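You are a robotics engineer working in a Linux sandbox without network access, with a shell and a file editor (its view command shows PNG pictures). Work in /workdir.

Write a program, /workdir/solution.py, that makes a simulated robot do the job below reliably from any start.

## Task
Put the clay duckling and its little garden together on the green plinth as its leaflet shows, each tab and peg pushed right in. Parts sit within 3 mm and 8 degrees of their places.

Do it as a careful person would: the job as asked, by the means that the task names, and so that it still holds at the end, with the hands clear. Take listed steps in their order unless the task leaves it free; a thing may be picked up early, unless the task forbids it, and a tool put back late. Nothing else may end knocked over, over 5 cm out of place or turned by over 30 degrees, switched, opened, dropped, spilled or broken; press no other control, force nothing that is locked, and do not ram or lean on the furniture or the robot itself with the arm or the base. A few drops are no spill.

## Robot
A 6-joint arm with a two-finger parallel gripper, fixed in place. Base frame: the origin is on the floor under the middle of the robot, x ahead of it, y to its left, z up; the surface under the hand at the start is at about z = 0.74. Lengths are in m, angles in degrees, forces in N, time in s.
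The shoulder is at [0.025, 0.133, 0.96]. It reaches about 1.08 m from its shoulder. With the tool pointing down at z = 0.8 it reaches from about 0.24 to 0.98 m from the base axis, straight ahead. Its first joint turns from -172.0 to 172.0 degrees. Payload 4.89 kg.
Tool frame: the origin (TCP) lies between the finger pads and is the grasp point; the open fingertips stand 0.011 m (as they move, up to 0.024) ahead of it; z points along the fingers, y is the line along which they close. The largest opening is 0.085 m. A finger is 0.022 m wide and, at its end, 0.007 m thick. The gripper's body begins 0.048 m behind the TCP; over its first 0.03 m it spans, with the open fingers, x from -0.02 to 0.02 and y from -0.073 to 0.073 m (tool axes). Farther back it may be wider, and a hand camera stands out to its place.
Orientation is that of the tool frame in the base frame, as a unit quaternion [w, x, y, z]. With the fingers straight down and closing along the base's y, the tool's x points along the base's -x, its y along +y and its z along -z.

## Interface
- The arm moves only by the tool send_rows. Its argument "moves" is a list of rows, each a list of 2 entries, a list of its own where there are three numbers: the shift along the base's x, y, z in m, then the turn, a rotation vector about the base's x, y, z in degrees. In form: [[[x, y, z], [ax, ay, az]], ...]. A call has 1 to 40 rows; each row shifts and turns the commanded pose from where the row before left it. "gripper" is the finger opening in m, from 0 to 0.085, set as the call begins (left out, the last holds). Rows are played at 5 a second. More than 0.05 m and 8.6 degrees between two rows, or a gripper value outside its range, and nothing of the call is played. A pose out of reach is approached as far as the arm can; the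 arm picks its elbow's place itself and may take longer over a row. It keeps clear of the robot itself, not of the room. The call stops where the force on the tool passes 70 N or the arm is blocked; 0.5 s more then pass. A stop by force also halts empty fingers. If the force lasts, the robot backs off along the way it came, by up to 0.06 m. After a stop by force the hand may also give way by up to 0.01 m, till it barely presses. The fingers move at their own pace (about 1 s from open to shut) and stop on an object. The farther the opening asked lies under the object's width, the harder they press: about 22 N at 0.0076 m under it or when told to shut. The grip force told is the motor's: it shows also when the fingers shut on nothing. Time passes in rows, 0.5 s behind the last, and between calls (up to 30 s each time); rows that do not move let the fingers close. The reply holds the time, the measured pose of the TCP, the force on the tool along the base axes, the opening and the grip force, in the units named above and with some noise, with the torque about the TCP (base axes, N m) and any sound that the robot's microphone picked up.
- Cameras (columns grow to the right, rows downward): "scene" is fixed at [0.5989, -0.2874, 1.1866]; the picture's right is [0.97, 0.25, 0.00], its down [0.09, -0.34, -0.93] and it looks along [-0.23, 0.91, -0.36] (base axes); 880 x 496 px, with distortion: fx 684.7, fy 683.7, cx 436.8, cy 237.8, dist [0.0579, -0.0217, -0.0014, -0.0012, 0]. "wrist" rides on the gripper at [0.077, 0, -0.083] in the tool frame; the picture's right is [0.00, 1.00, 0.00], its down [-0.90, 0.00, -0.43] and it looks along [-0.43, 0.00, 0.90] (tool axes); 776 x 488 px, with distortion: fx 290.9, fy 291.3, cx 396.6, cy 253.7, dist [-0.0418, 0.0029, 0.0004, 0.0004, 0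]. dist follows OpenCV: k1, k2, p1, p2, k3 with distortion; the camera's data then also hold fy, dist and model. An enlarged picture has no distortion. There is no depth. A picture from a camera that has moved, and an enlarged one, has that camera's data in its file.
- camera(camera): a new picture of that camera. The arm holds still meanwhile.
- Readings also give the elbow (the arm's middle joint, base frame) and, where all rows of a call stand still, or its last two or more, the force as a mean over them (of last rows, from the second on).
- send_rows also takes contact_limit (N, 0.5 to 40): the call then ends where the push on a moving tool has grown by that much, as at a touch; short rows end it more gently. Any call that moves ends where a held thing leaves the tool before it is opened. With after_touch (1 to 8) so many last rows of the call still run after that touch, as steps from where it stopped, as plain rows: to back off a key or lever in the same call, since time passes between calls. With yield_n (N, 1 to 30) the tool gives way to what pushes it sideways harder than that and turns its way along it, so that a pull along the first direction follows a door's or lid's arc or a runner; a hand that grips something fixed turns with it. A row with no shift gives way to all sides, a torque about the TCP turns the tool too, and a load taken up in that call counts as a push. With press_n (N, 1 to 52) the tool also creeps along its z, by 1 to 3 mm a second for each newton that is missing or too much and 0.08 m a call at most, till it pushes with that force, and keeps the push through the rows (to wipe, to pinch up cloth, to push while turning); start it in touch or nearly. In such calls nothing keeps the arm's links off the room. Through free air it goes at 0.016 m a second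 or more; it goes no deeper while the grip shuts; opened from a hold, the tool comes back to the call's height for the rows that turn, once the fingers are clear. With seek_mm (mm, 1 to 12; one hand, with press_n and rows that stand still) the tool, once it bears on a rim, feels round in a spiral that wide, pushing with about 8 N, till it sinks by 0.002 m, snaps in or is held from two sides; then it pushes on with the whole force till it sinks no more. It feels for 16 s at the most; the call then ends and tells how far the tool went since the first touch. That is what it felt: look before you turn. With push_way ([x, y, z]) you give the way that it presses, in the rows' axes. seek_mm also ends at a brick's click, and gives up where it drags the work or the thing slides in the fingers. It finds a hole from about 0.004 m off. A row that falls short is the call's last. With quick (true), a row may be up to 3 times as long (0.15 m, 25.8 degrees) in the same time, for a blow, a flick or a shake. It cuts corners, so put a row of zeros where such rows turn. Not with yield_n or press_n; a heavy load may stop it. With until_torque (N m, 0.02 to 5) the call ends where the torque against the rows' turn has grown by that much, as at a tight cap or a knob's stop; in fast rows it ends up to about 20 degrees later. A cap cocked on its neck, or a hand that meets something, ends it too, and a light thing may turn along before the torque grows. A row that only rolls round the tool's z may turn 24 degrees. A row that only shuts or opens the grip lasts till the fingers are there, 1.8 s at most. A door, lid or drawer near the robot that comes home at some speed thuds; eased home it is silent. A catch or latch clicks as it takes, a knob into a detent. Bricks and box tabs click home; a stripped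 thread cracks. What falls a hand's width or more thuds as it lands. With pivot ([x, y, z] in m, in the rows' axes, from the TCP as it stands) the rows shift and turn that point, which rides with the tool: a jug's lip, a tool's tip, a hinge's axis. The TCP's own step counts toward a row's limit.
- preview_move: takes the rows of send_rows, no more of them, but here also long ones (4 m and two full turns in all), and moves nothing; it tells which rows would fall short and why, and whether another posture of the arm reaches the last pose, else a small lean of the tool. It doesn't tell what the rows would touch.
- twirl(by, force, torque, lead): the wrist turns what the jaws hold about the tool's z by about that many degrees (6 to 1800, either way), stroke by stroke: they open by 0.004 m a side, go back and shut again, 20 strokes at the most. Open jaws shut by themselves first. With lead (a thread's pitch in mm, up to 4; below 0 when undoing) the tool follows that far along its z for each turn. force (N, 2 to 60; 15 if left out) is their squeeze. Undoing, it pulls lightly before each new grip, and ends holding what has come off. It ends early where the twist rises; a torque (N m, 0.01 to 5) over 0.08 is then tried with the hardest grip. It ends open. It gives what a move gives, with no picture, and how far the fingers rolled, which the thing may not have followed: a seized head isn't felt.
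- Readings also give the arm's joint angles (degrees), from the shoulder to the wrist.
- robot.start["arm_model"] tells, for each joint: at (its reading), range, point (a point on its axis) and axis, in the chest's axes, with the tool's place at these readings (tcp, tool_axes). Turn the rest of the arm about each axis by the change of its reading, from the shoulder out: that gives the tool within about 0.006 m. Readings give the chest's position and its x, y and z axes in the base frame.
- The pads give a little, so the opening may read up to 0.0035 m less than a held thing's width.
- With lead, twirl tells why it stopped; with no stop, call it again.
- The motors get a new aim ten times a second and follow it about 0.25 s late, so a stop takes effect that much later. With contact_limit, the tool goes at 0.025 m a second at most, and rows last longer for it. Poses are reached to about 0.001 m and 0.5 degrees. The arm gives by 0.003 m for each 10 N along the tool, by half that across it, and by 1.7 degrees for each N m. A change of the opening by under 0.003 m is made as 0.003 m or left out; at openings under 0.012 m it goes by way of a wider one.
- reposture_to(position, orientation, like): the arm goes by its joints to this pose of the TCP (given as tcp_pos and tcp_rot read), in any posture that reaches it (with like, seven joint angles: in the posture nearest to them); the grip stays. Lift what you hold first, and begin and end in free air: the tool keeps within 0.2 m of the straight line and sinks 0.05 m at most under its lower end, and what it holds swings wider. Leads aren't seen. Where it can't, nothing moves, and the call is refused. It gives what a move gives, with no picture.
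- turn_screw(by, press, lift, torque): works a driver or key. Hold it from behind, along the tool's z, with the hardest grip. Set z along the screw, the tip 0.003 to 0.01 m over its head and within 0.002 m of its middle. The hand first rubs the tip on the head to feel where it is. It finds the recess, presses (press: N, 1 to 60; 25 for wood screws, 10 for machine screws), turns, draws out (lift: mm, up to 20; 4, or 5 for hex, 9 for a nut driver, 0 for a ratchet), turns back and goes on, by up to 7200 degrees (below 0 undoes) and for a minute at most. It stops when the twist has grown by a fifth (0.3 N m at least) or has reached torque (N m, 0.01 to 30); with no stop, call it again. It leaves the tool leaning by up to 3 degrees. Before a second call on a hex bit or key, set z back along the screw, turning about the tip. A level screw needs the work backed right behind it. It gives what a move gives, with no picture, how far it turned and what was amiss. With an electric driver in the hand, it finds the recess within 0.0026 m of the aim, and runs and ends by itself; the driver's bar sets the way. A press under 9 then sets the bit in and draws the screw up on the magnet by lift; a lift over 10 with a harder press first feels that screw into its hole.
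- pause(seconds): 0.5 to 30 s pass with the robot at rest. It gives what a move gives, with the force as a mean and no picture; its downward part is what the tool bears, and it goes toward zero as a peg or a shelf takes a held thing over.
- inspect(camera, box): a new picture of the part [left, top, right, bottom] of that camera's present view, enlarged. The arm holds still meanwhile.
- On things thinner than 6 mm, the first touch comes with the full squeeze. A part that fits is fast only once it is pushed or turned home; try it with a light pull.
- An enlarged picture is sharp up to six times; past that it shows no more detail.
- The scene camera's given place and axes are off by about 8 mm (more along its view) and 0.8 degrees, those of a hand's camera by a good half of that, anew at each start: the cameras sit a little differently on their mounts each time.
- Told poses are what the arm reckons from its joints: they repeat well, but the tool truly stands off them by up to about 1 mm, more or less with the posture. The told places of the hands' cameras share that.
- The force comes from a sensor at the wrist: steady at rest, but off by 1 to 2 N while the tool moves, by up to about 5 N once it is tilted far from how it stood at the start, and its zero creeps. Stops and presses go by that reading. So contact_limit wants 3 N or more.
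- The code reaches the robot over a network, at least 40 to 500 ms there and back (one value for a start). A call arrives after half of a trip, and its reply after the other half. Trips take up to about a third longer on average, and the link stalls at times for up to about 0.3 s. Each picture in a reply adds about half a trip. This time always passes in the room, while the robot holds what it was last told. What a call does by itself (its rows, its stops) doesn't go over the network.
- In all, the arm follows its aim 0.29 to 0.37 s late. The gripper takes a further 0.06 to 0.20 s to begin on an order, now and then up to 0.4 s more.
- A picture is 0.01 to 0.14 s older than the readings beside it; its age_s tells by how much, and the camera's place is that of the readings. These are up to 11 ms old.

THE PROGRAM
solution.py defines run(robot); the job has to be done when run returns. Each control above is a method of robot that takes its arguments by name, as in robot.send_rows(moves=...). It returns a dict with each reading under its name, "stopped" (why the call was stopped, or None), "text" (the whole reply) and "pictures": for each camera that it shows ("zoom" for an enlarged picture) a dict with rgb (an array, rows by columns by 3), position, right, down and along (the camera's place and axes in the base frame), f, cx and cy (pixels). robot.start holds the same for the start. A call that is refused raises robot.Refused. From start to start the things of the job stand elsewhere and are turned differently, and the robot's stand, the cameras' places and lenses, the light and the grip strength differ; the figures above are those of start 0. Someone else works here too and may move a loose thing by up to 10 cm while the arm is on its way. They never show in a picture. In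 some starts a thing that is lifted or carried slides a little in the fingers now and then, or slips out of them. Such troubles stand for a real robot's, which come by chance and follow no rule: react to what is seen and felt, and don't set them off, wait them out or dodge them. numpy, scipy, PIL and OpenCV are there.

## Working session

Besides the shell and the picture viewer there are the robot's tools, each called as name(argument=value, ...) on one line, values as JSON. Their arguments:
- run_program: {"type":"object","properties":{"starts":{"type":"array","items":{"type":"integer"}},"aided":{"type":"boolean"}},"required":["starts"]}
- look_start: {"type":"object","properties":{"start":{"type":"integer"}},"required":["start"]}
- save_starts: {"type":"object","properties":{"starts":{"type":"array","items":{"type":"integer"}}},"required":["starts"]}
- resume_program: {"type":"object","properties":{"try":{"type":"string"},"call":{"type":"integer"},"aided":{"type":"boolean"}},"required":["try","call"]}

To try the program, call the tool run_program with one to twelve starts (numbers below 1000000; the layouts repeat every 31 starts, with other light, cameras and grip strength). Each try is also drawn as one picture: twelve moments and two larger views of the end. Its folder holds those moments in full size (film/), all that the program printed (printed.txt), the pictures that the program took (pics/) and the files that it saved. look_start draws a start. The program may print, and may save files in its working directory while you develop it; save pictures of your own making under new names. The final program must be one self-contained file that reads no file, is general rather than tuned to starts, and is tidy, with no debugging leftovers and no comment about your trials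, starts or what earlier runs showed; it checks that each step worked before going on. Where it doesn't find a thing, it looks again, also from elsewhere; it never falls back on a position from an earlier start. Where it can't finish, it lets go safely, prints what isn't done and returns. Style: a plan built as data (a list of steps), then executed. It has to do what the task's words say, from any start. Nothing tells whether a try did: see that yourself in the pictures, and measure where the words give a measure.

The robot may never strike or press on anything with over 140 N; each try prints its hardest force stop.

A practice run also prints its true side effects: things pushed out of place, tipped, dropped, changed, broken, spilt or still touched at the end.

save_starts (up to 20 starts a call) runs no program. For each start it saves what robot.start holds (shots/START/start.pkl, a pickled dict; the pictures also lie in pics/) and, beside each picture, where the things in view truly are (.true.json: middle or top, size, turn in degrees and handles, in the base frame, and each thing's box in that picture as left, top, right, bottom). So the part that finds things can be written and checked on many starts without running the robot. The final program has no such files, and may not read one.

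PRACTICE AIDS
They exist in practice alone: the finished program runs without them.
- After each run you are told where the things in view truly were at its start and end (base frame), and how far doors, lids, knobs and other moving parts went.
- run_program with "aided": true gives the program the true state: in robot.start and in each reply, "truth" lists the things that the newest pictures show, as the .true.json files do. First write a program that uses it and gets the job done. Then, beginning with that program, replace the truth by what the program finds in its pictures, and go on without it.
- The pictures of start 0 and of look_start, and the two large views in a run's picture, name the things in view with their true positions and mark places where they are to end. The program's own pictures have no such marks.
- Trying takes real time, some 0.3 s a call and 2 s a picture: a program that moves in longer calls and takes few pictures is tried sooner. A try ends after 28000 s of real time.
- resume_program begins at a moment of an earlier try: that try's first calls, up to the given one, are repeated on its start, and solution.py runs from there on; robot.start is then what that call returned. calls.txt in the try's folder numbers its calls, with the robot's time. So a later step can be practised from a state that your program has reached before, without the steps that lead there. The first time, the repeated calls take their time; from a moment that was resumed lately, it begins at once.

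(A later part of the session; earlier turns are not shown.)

run_program(starts=[2189,2194,2196,2191,2182,2179,2178,2171,2175,2183,2184,2173], aided=true)

```text
start 2189: the program ran to its end; ended at 1272 s after 687 calls; force stops 0; side effects: none; picture: runs/033_start2189/film.png
truly, at the start (base frame, m): green plinth middle [0.053, -0.7, 0.802], turned -7.0 degrees; duckling foot middle [0.175, -0.607, 0.748], turned 70.0 degrees; duckling foot middle [0.413, -0.858, 0.748], turned 85.0 degrees; clay toadstool middle [0.22, -0.522, 0.762], turned 107.0 degrees; clay tulip middle [0.131, -0.526, 0.747], turned 70.0 degrees; egg ornament middle [0.166, -0.717, 0.76], turned 17.0 degrees; duckling body middle [0.043, -0.827, 0.763], turned 49.0 degrees; duckling wing middle [0.311, -0.559, 0.747], turned 154.0 degrees; duckling wing middle [0.436, -0.683, 0.746], turned -3.0 degrees; duckling tail middle [0.217, -0.86, 0.746], turned -155.0 degrees; bow collar middle [-0.101, -0.66, 0.745], turned -152.0 degrees; duckling head middle [-0.174, -0.779, 0.758], turned -41.0 degrees; duckling beak middle [0.422, -0.756, 0.745], turned 39.0 degrees; duckling hat middle [-0.173, -0.634, 0.751], turned -169.0 degrees; hat bobble middle [0.16, -0.837, 0.752], turned 126.0 degrees
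truly, at the end (base frame, m): green plinth middle [0.053, -0.7, 0.802], turned -7.0 degrees; duckling foot middle [0.032, -0.726, 0.762], turned -23.0 degrees; duckling foot middle [0.067, -0.731, 0.762], turned 9.0 degrees; clay toadstool middle [-0.006, -0.723, 0.773], turned 141.0 degrees; clay tulip middle [0.116, -0.666, 0.778], turned -138.0 degrees; egg ornament middle [0.105, -0.737, 0.77], turned -10.0 degrees; duckling body middle [0.055, -0.69, 0.785], turned -5.0 degrees; duckling wing middle [0.087, -0.693, 0.801], turned 85.0 degrees; duckling wing middle [0.022, -0.688, 0.801], turned -95.0 degrees; duckling tail middle [0.057, -0.663, 0.802], turned 175.0 degrees; bow collar middle [0.054, -0.693, 0.813], turned -7.0 degrees; duckling head middle [0.055, -0.69, 0.836], turned -7.0 degrees; duckling beak middle [0.051, -0.715, 0.836], turned -8.0 degrees; duckling hat middle [0.054, -0.69, 0.865], turned 173.0 degrees; hat bobble middle [0.055, -0.691, 0.881], turned 60.0 degrees; slotted drying block middle [0.29, -0.662, 0.75], turned -180.0 degrees

start 2194: the program ran to its end; ended at 1792 s after 848 calls; force stops 0; side effects: none; picture: runs/033_start2194/film.png
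truly, at the start (base frame, m): green plinth middle [0.586, 0.582, 0.802], turned -52.0 degrees; duckling foot middle [0.295, 0.785, 0.748], turned -120.0 degrees; duckling foot middle [0.395, 0.841, 0.748], turned -120.0 degrees; clay toadstool middle [0.501, 0.775, 0.762], turned 153.0 degrees; clay tulip middle [0.633, 0.714, 0.747], turned 179.0 degrees; egg ornament middle [0.449, 0.535, 0.76], turned -45.0 degrees; duckling body middle [0.582, 0.415, 0.763], turned 59.0 degrees; duckling wing middle [0.437, 0.899, 0.746], turned -88.0 degrees; duckling wing middle [0.307, 0.624, 0.746], turned 83.0 degrees; duckling tail middle [0.72, 0.537, 0.746], turned -35.0 degrees; bow collar middle [0.397, 0.605, 0.745], turned -120.0 degrees; duckling head middle [0.722, 0.671, 0.758], turned -126.0 degrees; duckling beak middle [0.829, 0.482, 0.745], turned -180.0 degrees; duckling hat middle [0.762, 0.442, 0.751], turned 86.0 degrees; hat bobble middle [0.499, 0.916, 0.752], turned 57.0 degrees
truly, at the end (base frame, m): green plinth middle [0.586, 0.582, 0.802], turned -53.0 degrees; duckling foot middle [0.552, 0.579, 0.762], turned -68.0 degrees; duckling foot middle [0.575, 0.551, 0.762], turned -36.0 degrees; clay toadstool middle [0.528, 0.609, 0.773], turned -33.0 degrees; clay tulip middle [0.654, 0.562, 0.778], turned 168.0 degrees; egg ornament middle [0.596, 0.519, 0.77], turned -102.0 degrees; duckling body middle [0.594, 0.588, 0.785], turned -53.0 degrees; duckling wing middle [0.575, 0.614, 0.801], turned -142.0 degrees; duckling wing middle [0.614, 0.562, 0.801], turned 37.0 degrees; duckling tail middle [0.616, 0.605, 0.802], turned 127.0 degrees; bow collar middle [0.592, 0.587, 0.813], turned -53.0 degrees; duckling head middle [0.594, 0.588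, 0.836], turned -53.0 degrees; duckling beak middle [0.574, 0.573, 0.836], turned -53.0 degrees; duckling hat middle [0.594, 0.588, 0.865], turned 128.0 degrees; hat bobble middle [0.594, 0.587, 0.881], turned 91.0 degrees; slotted drying block middle [0.44, 0.709, 0.75], turned -45.0 degrees

start 2196: the program ran to its end; ended at 1472 s after 703 calls; force stops 0; side effects: none; picture: runs/033_start2196/film.png
truly, at the start (base frame, m): green plinth middle [0.473, 0.599, 0.802], turned -47.0 degrees; duckling foot middle [0.252, 0.844, 0.748], turned -118.0 degrees; duckling foot middle [0.327, 0.415, 0.748], turned 29.0 degrees; clay toadstool middle [0.208, 0.559, 0.762], turned -85.0 degrees; clay tulip middle [0.511, 0.718, 0.747], turned 134.0 degrees; egg ornament middle [0.348, 0.576, 0.76], turned -159.0 degrees; duckling body middle [0.623, 0.526, 0.763], turned -55.0 degrees; duckling wing middle [0.466, 0.799, 0.746], turned 47.0 degrees; duckling wing middle [0.586, 0.658, 0.746], turned 78.0 degrees; duckling tail middle [0.446, 0.364, 0.746], turned 150.0 degrees; bow collar middle [0.735, 0.46, 0.745], turned -94.0 degrees; duckling head middle [0.668, 0.59, 0.758], turned -123.0 degrees; duckling beak middle [0.463, 0.468, 0.745], turned 26.0 degrees; duckling hat middle [0.545, 0.48, 0.751], turned 14.0 degrees; hat bobble middle [0.4, 0.477, 0.752], turned -36.0 degrees; slotted drying block middle [0.298, 0.709, 0.75], turned -45.0 degrees
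truly, at the end (base frame, m): green plinth middle [0.473, 0.599, 0.802], turned -47.0 degrees; duckling foot middle [0.464, 0.567, 0.762], turned -31.0 degrees; duckling foot middle [0.44, 0.593, 0.762], turned -63.0 degrees; clay toadstool middle [0.413, 0.62, 0.773], turned 120.0 degrees; clay tulip middle [0.543, 0.585, 0.778], turned -112.0 degrees; egg ornament middle [0.489, 0.538, 0.77], turned 157.0 degrees; duckling body middle [0.48, 0.606, 0.785], turned -47.0 degrees; duckling wing middle [0.502, 0.582, 0.801], turned 43.0 degrees; duckling wing middle [0.458, 0.63, 0.801], turned -138.0 degrees; duckling tail middle [0.5, 0.625, 0.802], turned 133.0 degrees; bow collar middle [0.479, 0.604, 0.813], turned -47.0 degrees; duckling head middle [0.48, 0.606, 0.836], turned -47.0 degrees; duckling beak middle [0.462, 0.589, 0.836], turned -48.0 degrees; duckling hat middle [0.48, 0.606, 0.865], turned 133.0 degrees; hat bobble middle [0.481, 0.606, 0.881], turned 145.0 degrees; carousel bunny middle [0.658, 0.273, 0.786], turned -45.0 degrees

start 2191: the program ran to its end; ended at 1675 s after 852 calls; force stops 0; side effects: none; picture: runs/033_start2191/film.png
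truly, at the start (base frame, m): green plinth middle [0.711, 0.182, 0.802], turned -90.0 degrees; duckling foot middle [0.543, 0.056, 0.748], turned -127.0 degrees; duckling foot middle [0.57, 0.135, 0.748], turned -166.0 degrees; clay toadstool middle [0.785, 0.346, 0.762], turned 85.0 degrees; clay tulip middle [0.946, 0.503, 0.747], turned -95.0 degrees; egg ornament middle [0.512, 0.295, 0.76], turned -154.0 degrees; duckling body middle [0.784, -0.04, 0.763], turned -179.0 degrees; duckling wing middle [0.594, 0.554, 0.747], turned 108.0 degrees; duckling wing middle [0.701, 0.032, 0.746], turned -99.0 degrees; duckling tail middle [0.85, 0.543, 0.746], turned -82.0 degrees; bow collar middle [0.566, 0.224, 0.745], turned 145.0 degrees; duckling head middle [0.817, 0.096, 0.758], turned 160.0 degrees; duckling beak middle [0.629, 0.023, 0.745], turned -107.0 degrees; duckling hat middle [0.629, -0.048, 0.751], turned 6.0 degrees; hat bobble middle [0.799, 0.158, 0.752], turned -160.0 degrees; carousel bunny middle [0.608, -0.173, 0.786], turned -90.0 degrees
truly, at the end (base frame, m): green plinth middle [0.711, 0.182, 0.802], turned -90.0 degrees; duckling foot middle [0.682, 0.199, 0.762], turned -106.0 degrees; duckling foot middle [0.682, 0.164, 0.762], turned -74.0 degrees; clay toadstool middle [0.68, 0.238, 0.773], turned 98.0 degrees; clay tulip middle [0.753, 0.123, 0.778], turned -99.0 degrees; egg ornament middle [0.681, 0.126, 0.77], turned 113.0 degrees; duckling body middle [0.721, 0.181, 0.785], turned -91.0 degrees; duckling wing middle [0.721, 0.214, 0.801], turned 179.0 degrees; duckling wing middle [0.72, 0.149, 0.801], turned -1.0 degrees; duckling tail middle [0.748, 0.181, 0.802], turned 89.0 degrees; bow collar middle [0.718, 0.182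, 0.813], turned -91.0 degrees; duckling head middle [0.721, 0.181, 0.836], turned -91.0 degrees; duckling beak middle [0.696, 0.182, 0.836], turned -91.0 degrees; duckling hat middle [0.721, 0.181, 0.865], turned 90.0 degrees; hat bobble middle [0.72, 0.181, 0.881], turned 35.0 degrees; slotted drying block middle [0.662, 0.39, 0.75], turned -90.0 degrees

start 2182: the program ran to its end; ended at 2140 s after 1067 calls; force stops 0; side effects: none; picture: runs/033_start2182/film.png
truly, at the start (base frame, m): green plinth middle [0.472, 0.559, 0.802], turned 117.0 degrees; duckling foot middle [0.29, 0.908, 0.748], turned 156.0 degrees; duckling foot middle [0.283, 0.5, 0.748], turned 108.0 degrees; clay toadstool middle [0.559, 0.758, 0.762], turned 88.0 degrees; clay tulip middle [0.143, 0.732, 0.747], turned -109.0 degrees; egg ornament middle [0.513, 0.706, 0.76], turned 39.0 degrees; duckling body middle [0.728, 0.461, 0.763], turned -120.0 degrees; duckling wing middle [0.331, 0.867, 0.747], turned 63.0 degrees; duckling wing middle [0.565, 0.654, 0.746], turned -61.0 degrees; duckling tail middle [0.238, 0.842, 0.746], turned 9.0 degrees; bow collar middle [0.602, 0.398, 0.745], turned 119.0 degrees; duckling head middle [0.63, 0.695, 0.758], turned -34.0 degrees; duckling beak middle [0.651, 0.601, 0.745], turned -84.0 degrees; duckling hat middle [0.457, 0.369, 0.751], turned 58.0 degrees; hat bobble middle [0.397, 0.933, 0.752], turned -110.0 degrees; carousel bunny middle [0.693, 0.308, 0.786], turned -45.0 degrees
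truly, at the end (base frame, m): green plinth middle [0.453, 0.582, 0.802], turned 121.0 degrees; duckling foot middle [0.468, 0.612, 0.762], turned 138.0 degrees; duckling foot middle [0.487, 0.581, 0.762], turned 104.0 degrees; clay toadstool middle [0.508, 0.549, 0.773], turned 108.0 degrees; clay tulip middle [0.387, 0.609, 0.778], turned 21.0 degrees; egg ornament middle [0.449, 0.645, 0.77], turned 106.0 degrees; duckling body middle [0.444, 0.577, 0.785], turned 123.0 degrees; duckling wing middle [0.462, 0.549, 0.801], turned -148.0 degrees; duckling wing middle [0.426, 0.604, 0.801], turned -147.0 degrees; duckling tail middle [0.421, 0.562, 0.802], turned -57.0 degrees; bow collar middle [0.446, 0.578, 0.813], turned 121.0 degrees; duckling head middle [0.444, 0.577, 0.836], turned 121.0 degrees; duckling beak middle [0.466, 0.589, 0.836], turned 121.0 degrees; duckling hat middle [0.444, 0.577, 0.865], turned -59.0 degrees; hat bobble middle [0.445, 0.577, 0.881], turned 132.0 degrees; carousel bunny middle [0.693, 0.308, 0.786], turned -45.0 degrees

start 2179: the program ran to its end; ended at 1431 s after 759 calls; force stops 0; side effects: none; picture: runs/033_start2179/film.png
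truly, at the start (base frame, m): green plinth middle [0.454, 0.565, 0.802], turned -44.0 degrees; duckling foot middle [0.26, 0.763, 0.748], turned -51.0 degrees; duckling foot middle [0.514, 0.672, 0.748], turned -117.0 degrees; clay toadstool middle [0.222, 0.804, 0.762], turned 83.0 degrees; clay tulip middle [0.469, 0.727, 0.747], turned -101.0 degrees; egg ornament middle [0.436, 0.67, 0.751], turned -116.0 degrees; duckling body middle [0.527, 0.359, 0.763], turned 167.0 degrees; duckling wing middle [0.5, 0.709, 0.746], turned -41.0 degrees; duckling wing middle [0.386, 0.48, 0.747], turned -174.0 degrees; duckling tail middle [0.309, 0.364, 0.746], turned -80.0 degrees; bow collar middle [0.589, 0.536, 0.745], turned 134.0 degrees; duckling head middle [0.621, 0.442, 0.758], turned -128.0 degrees; duckling beak middle [0.235, 0.696, 0.745], turned -146.0 degrees; duckling hat middle [0.559, 0.62, 0.751], turned 117.0 degrees; hat bobble middle [0.385, 0.865, 0.752], turned -150.0 degrees; slotted drying block middle [0.206, 0.631, 0.75], turned -37.0 degrees
truly, at the end (base frame, m): green plinth middle [0.454, 0.565, 0.802], turned -44.0 degrees; duckling foot middle [0.447, 0.532, 0.762], turned -28.0 degrees; duckling foot middle [0.421, 0.557, 0.762], turned -61.0 degrees; clay toadstool middle [0.392, 0.582, 0.773], turned -125.0 degrees; clay tulip middle [0.525, 0.554, 0.778], turned 126.0 degrees; egg ornament middle [0.473, 0.504, 0.77], turned 30.0 degrees; duckling body middle [0.461, 0.572, 0.785], turned -44.0 degrees; duckling wing middle [0.438, 0.594, 0.801], turned -134.0 degrees; duckling wing middle [0.484, 0.549, 0.801], turned 46.0 degrees; duckling tail middle [0.48, 0.591, 0.802], turned 136.0 degrees; bow collar middle [0.459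, 0.57, 0.813], turned -44.0 degrees; duckling head middle [0.461, 0.572, 0.836], turned -44.0 degrees; duckling beak middle [0.444, 0.554, 0.836], turned -42.0 degrees; duckling hat middle [0.461, 0.572, 0.865], turned -43.0 degrees; hat bobble middle [0.461, 0.572, 0.881], turned -56.0 degrees; carousel bunny middle [0.623, 0.237, 0.786], turned -45.0 degrees

start 2178: the program ran to its end; ended at 1516 s after 775 calls; force stops 0; side effects: none; picture: runs/033_start2178/film.png
truly, at the start (base frame, m): green plinth middle [0.676, 0.458, 0.802], turned 46.0 degrees; duckling foot middle [0.512, 0.553, 0.748], turned 158.0 degrees; duckling foot middle [0.538, 0.919, 0.748], turned 118.0 degrees; clay toadstool middle [0.3, 0.764, 0.762], turned -162.0 degrees; clay tulip middle [0.601, 0.683, 0.747], turned 18.0 degrees; egg ornament middle [0.709, 0.588, 0.76], turned 38.0 degrees; duckling body middle [0.417, 0.366, 0.763], turned 123.0 degrees; duckling wing middle [0.425, 0.758, 0.746], turned 42.0 degrees; duckling wing middle [0.523, 0.395, 0.747], turned 139.0 degrees; duckling tail middle [0.336, 0.579, 0.747], turned -148.0 degrees; bow collar middle [0.823, 0.496, 0.745], turned 59.0 degrees; duckling head middle [0.625, 0.608, 0.758], turned 57.0 degrees; duckling beak middle [0.277, 0.684, 0.745], turned -28.0 degrees; duckling hat middle [0.765, 0.556, 0.751], turned 158.0 degrees; hat bobble middle [0.655, 0.692, 0.752], turned 132.0 degrees; slotted drying block middle [0.404, 0.673, 0.75], turned -45.0 degrees
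truly, at the end (base frame, m): green plinth middle [0.676, 0.458, 0.802], turned 46.0 degrees; duckling foot middle [0.684, 0.425, 0.762], turned 30.0 degrees; duckling foot middle [0.709, 0.451, 0.762], turned 59.0 degrees; clay toadstool middle [0.658, 0.397, 0.773], turned -42.0 degrees; clay tulip middle [0.686, 0.529, 0.778], turned 145.0 degrees; egg ornament middle [0.737, 0.477, 0.77], turned 27.0 degrees; duckling body middle [0.669, 0.465, 0.785], turned 48.0 degrees; duckling wing middle [0.646, 0.442, 0.801], turned -45.0 degrees; duckling wing middle [0.69, 0.49, 0.801], turned 140.0 degrees; duckling tail middle [0.648, 0.484, 0.802], turned -132.0 degrees; bow collar middle [0.67, 0.463, 0.813], turned 46.0 degrees; duckling head middle [0.669, 0.465, 0.836], turned 46.0 degrees; duckling beak middle [0.686, 0.448, 0.836], turned 45.0 degrees; duckling hat middle [0.669, 0.465, 0.865], turned -134.0 degrees; hat bobble middle [0.669, 0.465, 0.881], turned -44.0 degrees; carousel bunny middle [0.764, 0.237, 0.786], turned -45.0 degrees

start 2171: the program ran to its end; ended at 1619 s after 850 calls; force stops 0; side effects: none; picture: runs/033_start2171/film.png
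truly, at the start (base frame, m): green plinth middle [0.453, -0.554, 0.802], turned -136.0 degrees; duckling foot middle [0.543, -0.453, 0.748], turned -61.0 degrees; duckling foot middle [0.301, -0.431, 0.748], turned -35.0 degrees; clay toadstool middle [0.78, -0.313, 0.762], turned -23.0 degrees; clay tulip middle [0.415, -0.382, 0.747], turned -38.0 degrees; egg ornament middle [0.849, -0.433, 0.76], turned 83.0 degrees; duckling body middle [0.605, -0.576, 0.763], turned 134.0 degrees; duckling wing middle [0.659, -0.209, 0.746], turned -144.0 degrees; duckling wing middle [0.479, -0.27, 0.746], turned -100.0 degrees; duckling tail middle [0.348, -0.451, 0.746], turned 142.0 degrees; bow collar middle [0.484, -0.704, 0.745], turned -36.0 degrees; duckling head middle [0.415, -0.755, 0.758], turned 147.0 degrees; duckling beak middle [0.849, -0.511, 0.745], turned 89.0 degrees; duckling hat middle [0.317, -0.612, 0.751], turned 149.0 degrees; hat bobble middle [0.67, -0.599, 0.752], turned 23.0 degrees; slotted drying block middle [0.638, -0.369, 0.75], turned -135.0 degrees
truly, at the end (base frame, m): green plinth middle [0.453, -0.554, 0.802], turned -136.0 degrees; duckling foot middle [0.421, -0.546, 0.762], turned -120.0 degrees; duckling foot middle [0.446, -0.522, 0.762], turned -152.0 degrees; clay toadstool middle [0.472, -0.494, 0.773], turned -97.0 degrees; clay tulip middle [0.441, -0.625, 0.778], turned 154.0 degrees; egg ornament middle [0.392, -0.572, 0.77], turned 19.0 degrees; duckling body middle [0.46, -0.561, 0.785], turned -136.0 degrees; duckling wing middle [0.483, -0.539, 0.801], turned 134.0 degrees; duckling wing middle [0.436, -0.583, 0.801], turned -46.0 degrees; duckling tail middle [0.479, -0.581, 0.802], turned 44.0 degrees;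 bow collar middle [0.459, -0.56, 0.813], turned -136.0 degrees; duckling head middle [0.46, -0.561, 0.836], turned -136.0 degrees; duckling beak middle [0.443, -0.543, 0.836], turned -135.0 degrees; duckling hat middle [0.46, -0.561, 0.865], turned -135.0 degrees; hat bobble middle [0.46, -0.562, 0.881], turned 71.0 degrees; carousel bunny middle [0.202, -0.729, 0.786], turned -135.0 degrees

start 2175: the program ran to its end; ended at 1697 s after 789 calls; force stops 0; side effects: none; picture: runs/033_start2175/film.png
truly, at the start (base frame, m): green plinth middle [0.524, 0.571, 0.802], turned -46.0 degrees; duckling foot middle [0.328, 0.504, 0.748], turned -137.0 degrees; duckling foot middle [0.403, 0.567, 0.748], turned 150.0 degrees; clay toadstool middle [0.285, 0.548, 0.762], turned -13.0 degrees; clay tulip middle [0.551, 0.688, 0.747], turned -162.0 degrees; egg ornament middle [0.136, 0.671, 0.76], turned 19.0 degrees; duckling body middle [0.38, 0.438, 0.763], turned 52.0 degrees; duckling wing middle [0.123, 0.697, 0.747], turned 118.0 degrees; duckling wing middle [0.403, 0.916, 0.747], turned 37.0 degrees; duckling tail middle [0.563, 0.366, 0.746], turned 37.0 degrees; bow collar middle [0.489, 0.461, 0.745], turned -108.0 degrees; duckling head middle [0.701, 0.546, 0.758], turned -78.0 degrees; duckling beak middle [0.215, 0.678, 0.745], turned 39.0 degrees; duckling hat middle [0.728, 0.401, 0.751], turned -102.0 degrees; hat bobble middle [0.66, 0.472, 0.752], turned -164.0 degrees; slotted drying block middle [0.319, 0.685, 0.75], turned -37.0 degrees
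truly, at the end (base frame, m): green plinth middle [0.525, 0.571, 0.802], turned -46.0 degrees; duckling foot middle [0.492, 0.564, 0.762], turned -62.0 degrees; duckling foot middle [0.517, 0.539, 0.762], turned -29.0 degrees; clay toadstool middle [0.464, 0.591, 0.773], turned -118.0 degrees; clay tulip middle [0.596, 0.559, 0.778], turned -92.0 degrees; egg ornament middle [0.542, 0.51, 0.77], turned -31.0 degrees; duckling body middle [0.532, 0.578, 0.785], turned -46.0 degrees; duckling wing middle [0.509, 0.601, 0.801], turned 44.0 degrees; duckling wing middle [0.554, 0.554, 0.801], turned 44.0 degrees; duckling tail middle [0.551, 0.597, 0.802], turned 134.0 degrees; bow collar middle [0.53, 0.576, 0.813], turned -46.0 degrees; duckling head middle [0.532, 0.579, 0.836], turned -46.0 degrees; duckling beak middle [0.514, 0.561, 0.836], turned -45.0 degrees; duckling hat middle [0.532, 0.578, 0.865], turned 134.0 degrees; hat bobble middle [0.531, 0.578, 0.88], turned -78.0 degrees; slotted drying block middle [0.32, 0.684, 0.75], turned -37.0 degrees

start 2183: the program ran to its end; ended at 1356 s after 700 calls; force stops 0; side effects: none; picture: runs/033_start2183/film.png
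truly, at the start (base frame, m): green plinth middle [0.455, -0.376, 0.802], turned 86.0 degrees; duckling foot middle [0.725, -0.335, 0.749], turned -149.0 degrees; duckling foot middle [0.513, -0.191, 0.748], turned 66.0 degrees; clay toadstool middle [0.907, -0.388, 0.762], turned 135.0 degrees; clay tulip middle [0.697, -0.478, 0.747], turned -149.0 degrees; egg ornament middle [0.589, -0.432, 0.76], turned 45.0 degrees; duckling body middle [0.509, -0.529, 0.763], turned 14.0 degrees; duckling wing middle [0.659, -0.127, 0.747], turned -96.0 degrees; duckling wing middle [0.798, -0.236, 0.746], turned -14.0 degrees; duckling tail middle [0.568, -0.195, 0.746], turned 64.0 degrees; bow collar middle [0.473, -0.672, 0.745], turned 5.0 degrees; duckling head middle [0.624, -0.487, 0.758], turned 105.0 degrees; duckling beak middle [0.758, -0.155, 0.745], turned 61.0 degrees; duckling hat middle [0.353, -0.571, 0.751], turned 57.0 degrees; hat bobble middle [0.601, -0.607, 0.752], turned -38.0 degrees
truly, at the end (base frame, m): green plinth middle [0.455, -0.376, 0.802], turned 86.0 degrees; duckling foot middle [0.484, -0.36, 0.762], turned 102.0 degrees; duckling foot middle [0.482, -0.396, 0.762], turned 70.0 degrees; clay toadstool middle [0.481, -0.434, 0.773], turned -180.0 degrees; clay tulip middle [0.417, -0.315, 0.778], turned -86.0 degrees; egg ornament middle [0.489, -0.322, 0.77], turned 123.0 degrees; duckling body middle [0.445, -0.375, 0.785], turned 87.0 degrees; duckling wing middle [0.447, -0.342, 0.801], turned 177.0 degrees; duckling wing middle [0.443, -0.407, 0.801], turned -5.0 degrees; duckling tail middle [0.418, -0.373, 0.802], turned -93.0 degrees; bow collar middle [0.448, -0.375, 0.813], turned 86.0 degrees; duckling head middle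 [0.445, -0.375, 0.836], turned 86.0 degrees; duckling beak middle [0.47, -0.376, 0.836], turned 86.0 degrees; duckling hat middle [0.445, -0.375, 0.865], turned -94.0 degrees; hat bobble middle [0.445, -0.376, 0.881], turned 36.0 degrees; carousel bunny middle [0.237, -0.623, 0.786], turned -135.0 degrees

start 2184: the program ran to its end; ended at 1397 s after 789 calls; force stops 0; side effects: none; picture: runs/033_start2184/film.png
truly, at the start (base frame, m): green plinth middle [0.545, 0.446, 0.802], turned -49.0 degrees; duckling foot middle [0.352, 0.488, 0.748], turned -3.0 degrees; duckling foot middle [0.463, 0.375, 0.748], turned -118.0 degrees; clay toadstool middle [0.196, 0.724, 0.762], turned -94.0 degrees; clay tulip middle [0.504, 0.608, 0.747], turned -155.0 degrees; egg ornament middle [0.368, 0.445, 0.76], turned 54.0 degrees; duckling body middle [0.349, 0.262, 0.763], turned 38.0 degrees; duckling wing middle [0.233, 0.361, 0.746], turned -60.0 degrees; duckling wing middle [0.258, 0.809, 0.746], turned -57.0 degrees; duckling tail middle [0.424, 0.797, 0.746], turned -68.0 degrees; bow collar middle [0.353, 0.365, 0.745], turned -27.0 degrees; duckling head middle [0.618, 0.3, 0.758], turned 168.0 degrees; duckling beak middle [0.461, 0.533, 0.745], turned -165.0 degrees; duckling hat middle [0.748, 0.409, 0.751], turned -120.0 degrees; hat bobble middle [0.142, 0.688, 0.752], turned -153.0 degrees; carousel bunny middle [0.623, 0.166, 0.786], turned -45.0 degrees
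truly, at the end (base frame, m): green plinth middle [0.545, 0.446, 0.802], turned -49.0 degrees; duckling foot middle [0.535, 0.413, 0.762], turned -33.0 degrees; duckling foot middle [0.512, 0.44, 0.762], turned -67.0 degrees; clay toadstool middle [0.486, 0.468, 0.773], turned -129.0 degrees; clay tulip middle [0.615, 0.429, 0.778], turned 171.0 degrees; egg ornament middle [0.559, 0.384, 0.77], turned -93.0 degrees; duckling body middle [0.553, 0.452, 0.785], turned -50.0 degrees; duckling wing middle [0.573, 0.427, 0.801], turned 40.0 degrees; duckling wing middle [0.532, 0.476, 0.801], turned -140.0 degrees; duckling tail middle [0.574, 0.47, 0.802], turned 130.0 degrees; bow collar middle [0.551, 0.45, 0.813], turned -50.0 degrees; duckling head middle [0.553, 0.452, 0.836], turned -49.0 degrees; duckling beak middle [0.534, 0.436, 0.836], turned -49.0 degrees; duckling hat middle [0.553, 0.452, 0.865], turned -49.0 degrees; hat bobble middle [0.553, 0.452, 0.881], turned -101.0 degrees; slotted drying block middle [0.263, 0.602, 0.75], turned -45.0 degrees

start 2173: the program ran to its end; ended at 1426 s after 793 calls; force stops 0; side effects: none; picture: runs/033_start2173/film.png
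truly, at the start (base frame, m): green plinth middle [0.45, 0.634, 0.802], turned -45.0 degrees; duckling foot middle [0.116, 0.72, 0.748], turned -148.0 degrees; duckling foot middle [0.207, 0.865, 0.748], turned 82.0 degrees; clay toadstool middle [0.168, 0.596, 0.762], turned 68.0 degrees; clay tulip middle [0.413, 0.738, 0.747], turned -98.0 degrees; egg ornament middle [0.547, 0.567, 0.76], turned 53.0 degrees; duckling body middle [0.572, 0.488, 0.763], turned 44.0 degrees; duckling wing middle [0.366, 0.48, 0.747], turned -114.0 degrees; duckling wing middle [0.23, 0.517, 0.746], turned -152.0 degrees; duckling tail middle [0.286, 0.598, 0.746], turned 89.0 degrees; bow collar middle [0.283, 0.436, 0.745], turned -73.0 degrees; duckling head middle [0.492, 0.461, 0.758], turned -168.0 degrees; duckling beak middle [0.361, 0.698, 0.745], turned 142.0 degrees; duckling hat middle [0.504, 0.73, 0.751], turned -10.0 degrees; hat bobble middle [0.314, 0.965, 0.752], turned -26.0 degrees
truly, at the end (base frame, m): green plinth middle [0.45, 0.635, 0.802], turned -45.0 degrees; duckling foot middle [0.418, 0.627, 0.762], turned -61.0 degrees; duckling foot middle [0.443, 0.602, 0.762], turned -29.0 degrees; clay toadstool middle [0.39, 0.653, 0.773], turned 162.0 degrees; clay tulip middle [0.522, 0.623, 0.778], turned -129.0 degrees; egg ornament middle [0.469, 0.574, 0.77], turned -78.0 degrees; duckling body middle [0.457, 0.641, 0.785], turned -45.0 degrees; duckling wing middle [0.48, 0.619, 0.801], turned 45.0 degrees; duckling wing middle [0.435, 0.665, 0.801], turned -137.0 degrees; duckling tail middle [0.477, 0.661, 0.802], turned 135.0 degrees; bow collar middle [0.456, 0.64, 0.813], turned -44.0 degrees; duckling head middle [0.457, 0.642, 0.836],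 turned -45.0 degrees; duckling beak middle [0.44, 0.624, 0.836], turned 135.0 degrees; duckling hat middle [0.457, 0.641, 0.865], turned -45.0 degrees; hat bobble middle [0.457, 0.641, 0.881], turned 8.0 degrees; carousel bunny middle [0.623, 0.308, 0.786], turned -45.0 degrees
```

```bash
cd /workdir; for d in runs/033_*; do echo "== $d"; grep PRINT $d/log.txt | cut -c7-110 | sort | uniq -c; grep -c stroke_for $d/log.txt; tail -1 $d/log.txt | grep -o "cpu.*"; done; cat /tmp/e7.py /tmp/fin.py
```

```text
== runs/033_start2171
      1 The duckling and its garden are built.
      3 beak: the fingers met something beside the beak
      1 left wing: no wing is to be seen
2
cpu 269.28589971 rss 210
== runs/033_start2173
      1 The duckling and its garden are built.
      1 beak: the fingers missed the beak
      1 collar: no collar is to be seen
      1 collar: the collar is not where it was
0
cpu 237.669482424 rss 211
== runs/033_start2175
      1 The duckling and its garden are built.
      1 beak: the fingers met something beside the beak
      2 left wing: the fingers missed the wing
2
cpu 255.536438997 rss 206
== runs/033_start2178
      1 The duckling and its garden are built.
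0
cpu 199.6240126 rss 205
== runs/033_start2179
      1 The duckling and its garden are built.
      1 egg: the fingers missed the egg
      1 left wing: the arm was stopped (stopped in row 28: the held thing left the tool)
0
cpu 261.745848805 rss 213
== runs/033_start2182
      1 The duckling and its garden are built.
      1 left wing: the fingers missed the wing
      1 right wing: the arm was stopped (stopped in row 1: the held thing left the tool)
      1 right wing: the arm was stopped (stopped in row 3: the held thing left the tool)
      1 right wing: the fingers missed the wing
      1 right wing: the wing does not go right in
      1 right wing: the wing has turned in the fingers
3
cpu 372.39527776 rss 212
== runs/033_start2183
      1 The duckling and its garden are built.
      1 right foot: the arm was stopped (stopped in row 3: the held thing left the tool)
0
cpu 216.024220496 rss 209
== runs/033_start2184
      1 The duckling and its garden are built.
      1 left wing: the fingers missed the wing
1
cpu 210.92035632 rss 209
== runs/033_start2189
      1 The duckling and its garden are built.
1
cpu 176.900946736 rss 208
== runs/033_start2191
      1 The duckling and its garden are built.
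      1 left wing: the fingers missed the wing
4
cpu 239.053158845 rss 210
== runs/033_start2194
      1 The duckling and its garden are built.
      1 right wing: the fingers missed the wing
2
cpu 256.190091564 rss 210
== runs/033_start2196
      1 The duckling and its garden are built.
0
cpu 185.201967716 rss 210
import sys,glob,re; sys.path.insert(0,'/workdir/dev')
from rr import *
for d in sorted(glob.glob('/workdir/runs/0[123]*_start*/rec.pkl')):
    d=d.split('/')[-2]
    if d[:3]<'017': continue
    try: R=Run(d,False)
    except Exception as e: print(d,'ERR',e); continue
    st=[s for s in R.states if s[2].get('plinth')]
    if not st: continue
    w=R.at(st[0][0]); w.loose=[]; w.done={}
    ob=w.obstacles(); ns=[n for n,c in R.calls.items() if c[0]=='send_rows']
    T=np.array([pose(Rotation.from_quat(np.roll(R.calls[n][2]['tcp_rot'],-1)).as_matrix(),R.calls[n][2]['tcp_pos']) for n in ns]); q=joints_for(T); ok=np.isfinite(q).all(1)
    T,q,ns=T[ok],q[ok],np.array(ns)[ok]
    arm=ARM_BALLS[:,:4]@posture(q)[1]; B=np.hstack([moved(HAND_BALLS,T),np.dstack([arm,np.tile(ARM_BALLS[:,4],(len(T),1))])])
    G=np.array([(box_gap(apply(b,B[...,:3]),lo,hi)-B[...,3]) for b,lo,hi in ob.boxes[:7]])
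    g=G.min((0,2)); bad=np.flatnonzero(g<-1*MM)
    lean=[(n,re.findall(r'.*leant.*',R.calls[n][2]['text'])) for n in R.calls if 'leant' in R.calls[n][2].get('text','')]
    if len(bad) or lean: print(d,[(int(ns[k]),round(g[k]*1000),tuple(map(int,np.unravel_index(G[:,k].argmin(),G[:,k].shape)))) for k in bad][:6],lean,flush=True)
import sys,glob,re; sys.path.insert(0,'/workdir/dev')
from tools import *
import numpy as np
def wrap(a,p): return (a+p/2)%p-p/2
for d in sys.argv[1:]:
    last={}
    for r in records(d):
        if r[0] not in('state',) and isinstance(r[2],dict) and r[2].get('truth'):
            t=r[2]['truth']
            if len([x for x in t if 'duckling' in x['name']])>=9: last=t
    pl=[x for x in last if 'plinth' in x['name']][0]['yaw']
    out=[]
    for x in last:
        n=x['name'].split()[-1]
        if n in('body','collar','head','hat'): out.append(f"{n} {wrap(x['yaw']-pl,180):.0f}/{x['tilt']}")
        if n in('wing','tail','beak'):
            y=wrap(x['yaw']-pl,90); t=x['tilt']-{'wing':60,'tail':55,'beak':71.5}[n]
            out.append(f"{n} {y:.0f}/{t:.0f}={np.hypot(y,t):.1f}")
        if n=='foot': out.append(f"f {abs(wrap(x['yaw']-pl,360))-16:.0f}/{x['tilt']}")
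        if n in('toadstool','tulip','ornament','bobble'): out.append(f"{n[:3]} {x['tilt']}")
    print(d,' '.join(out))
```

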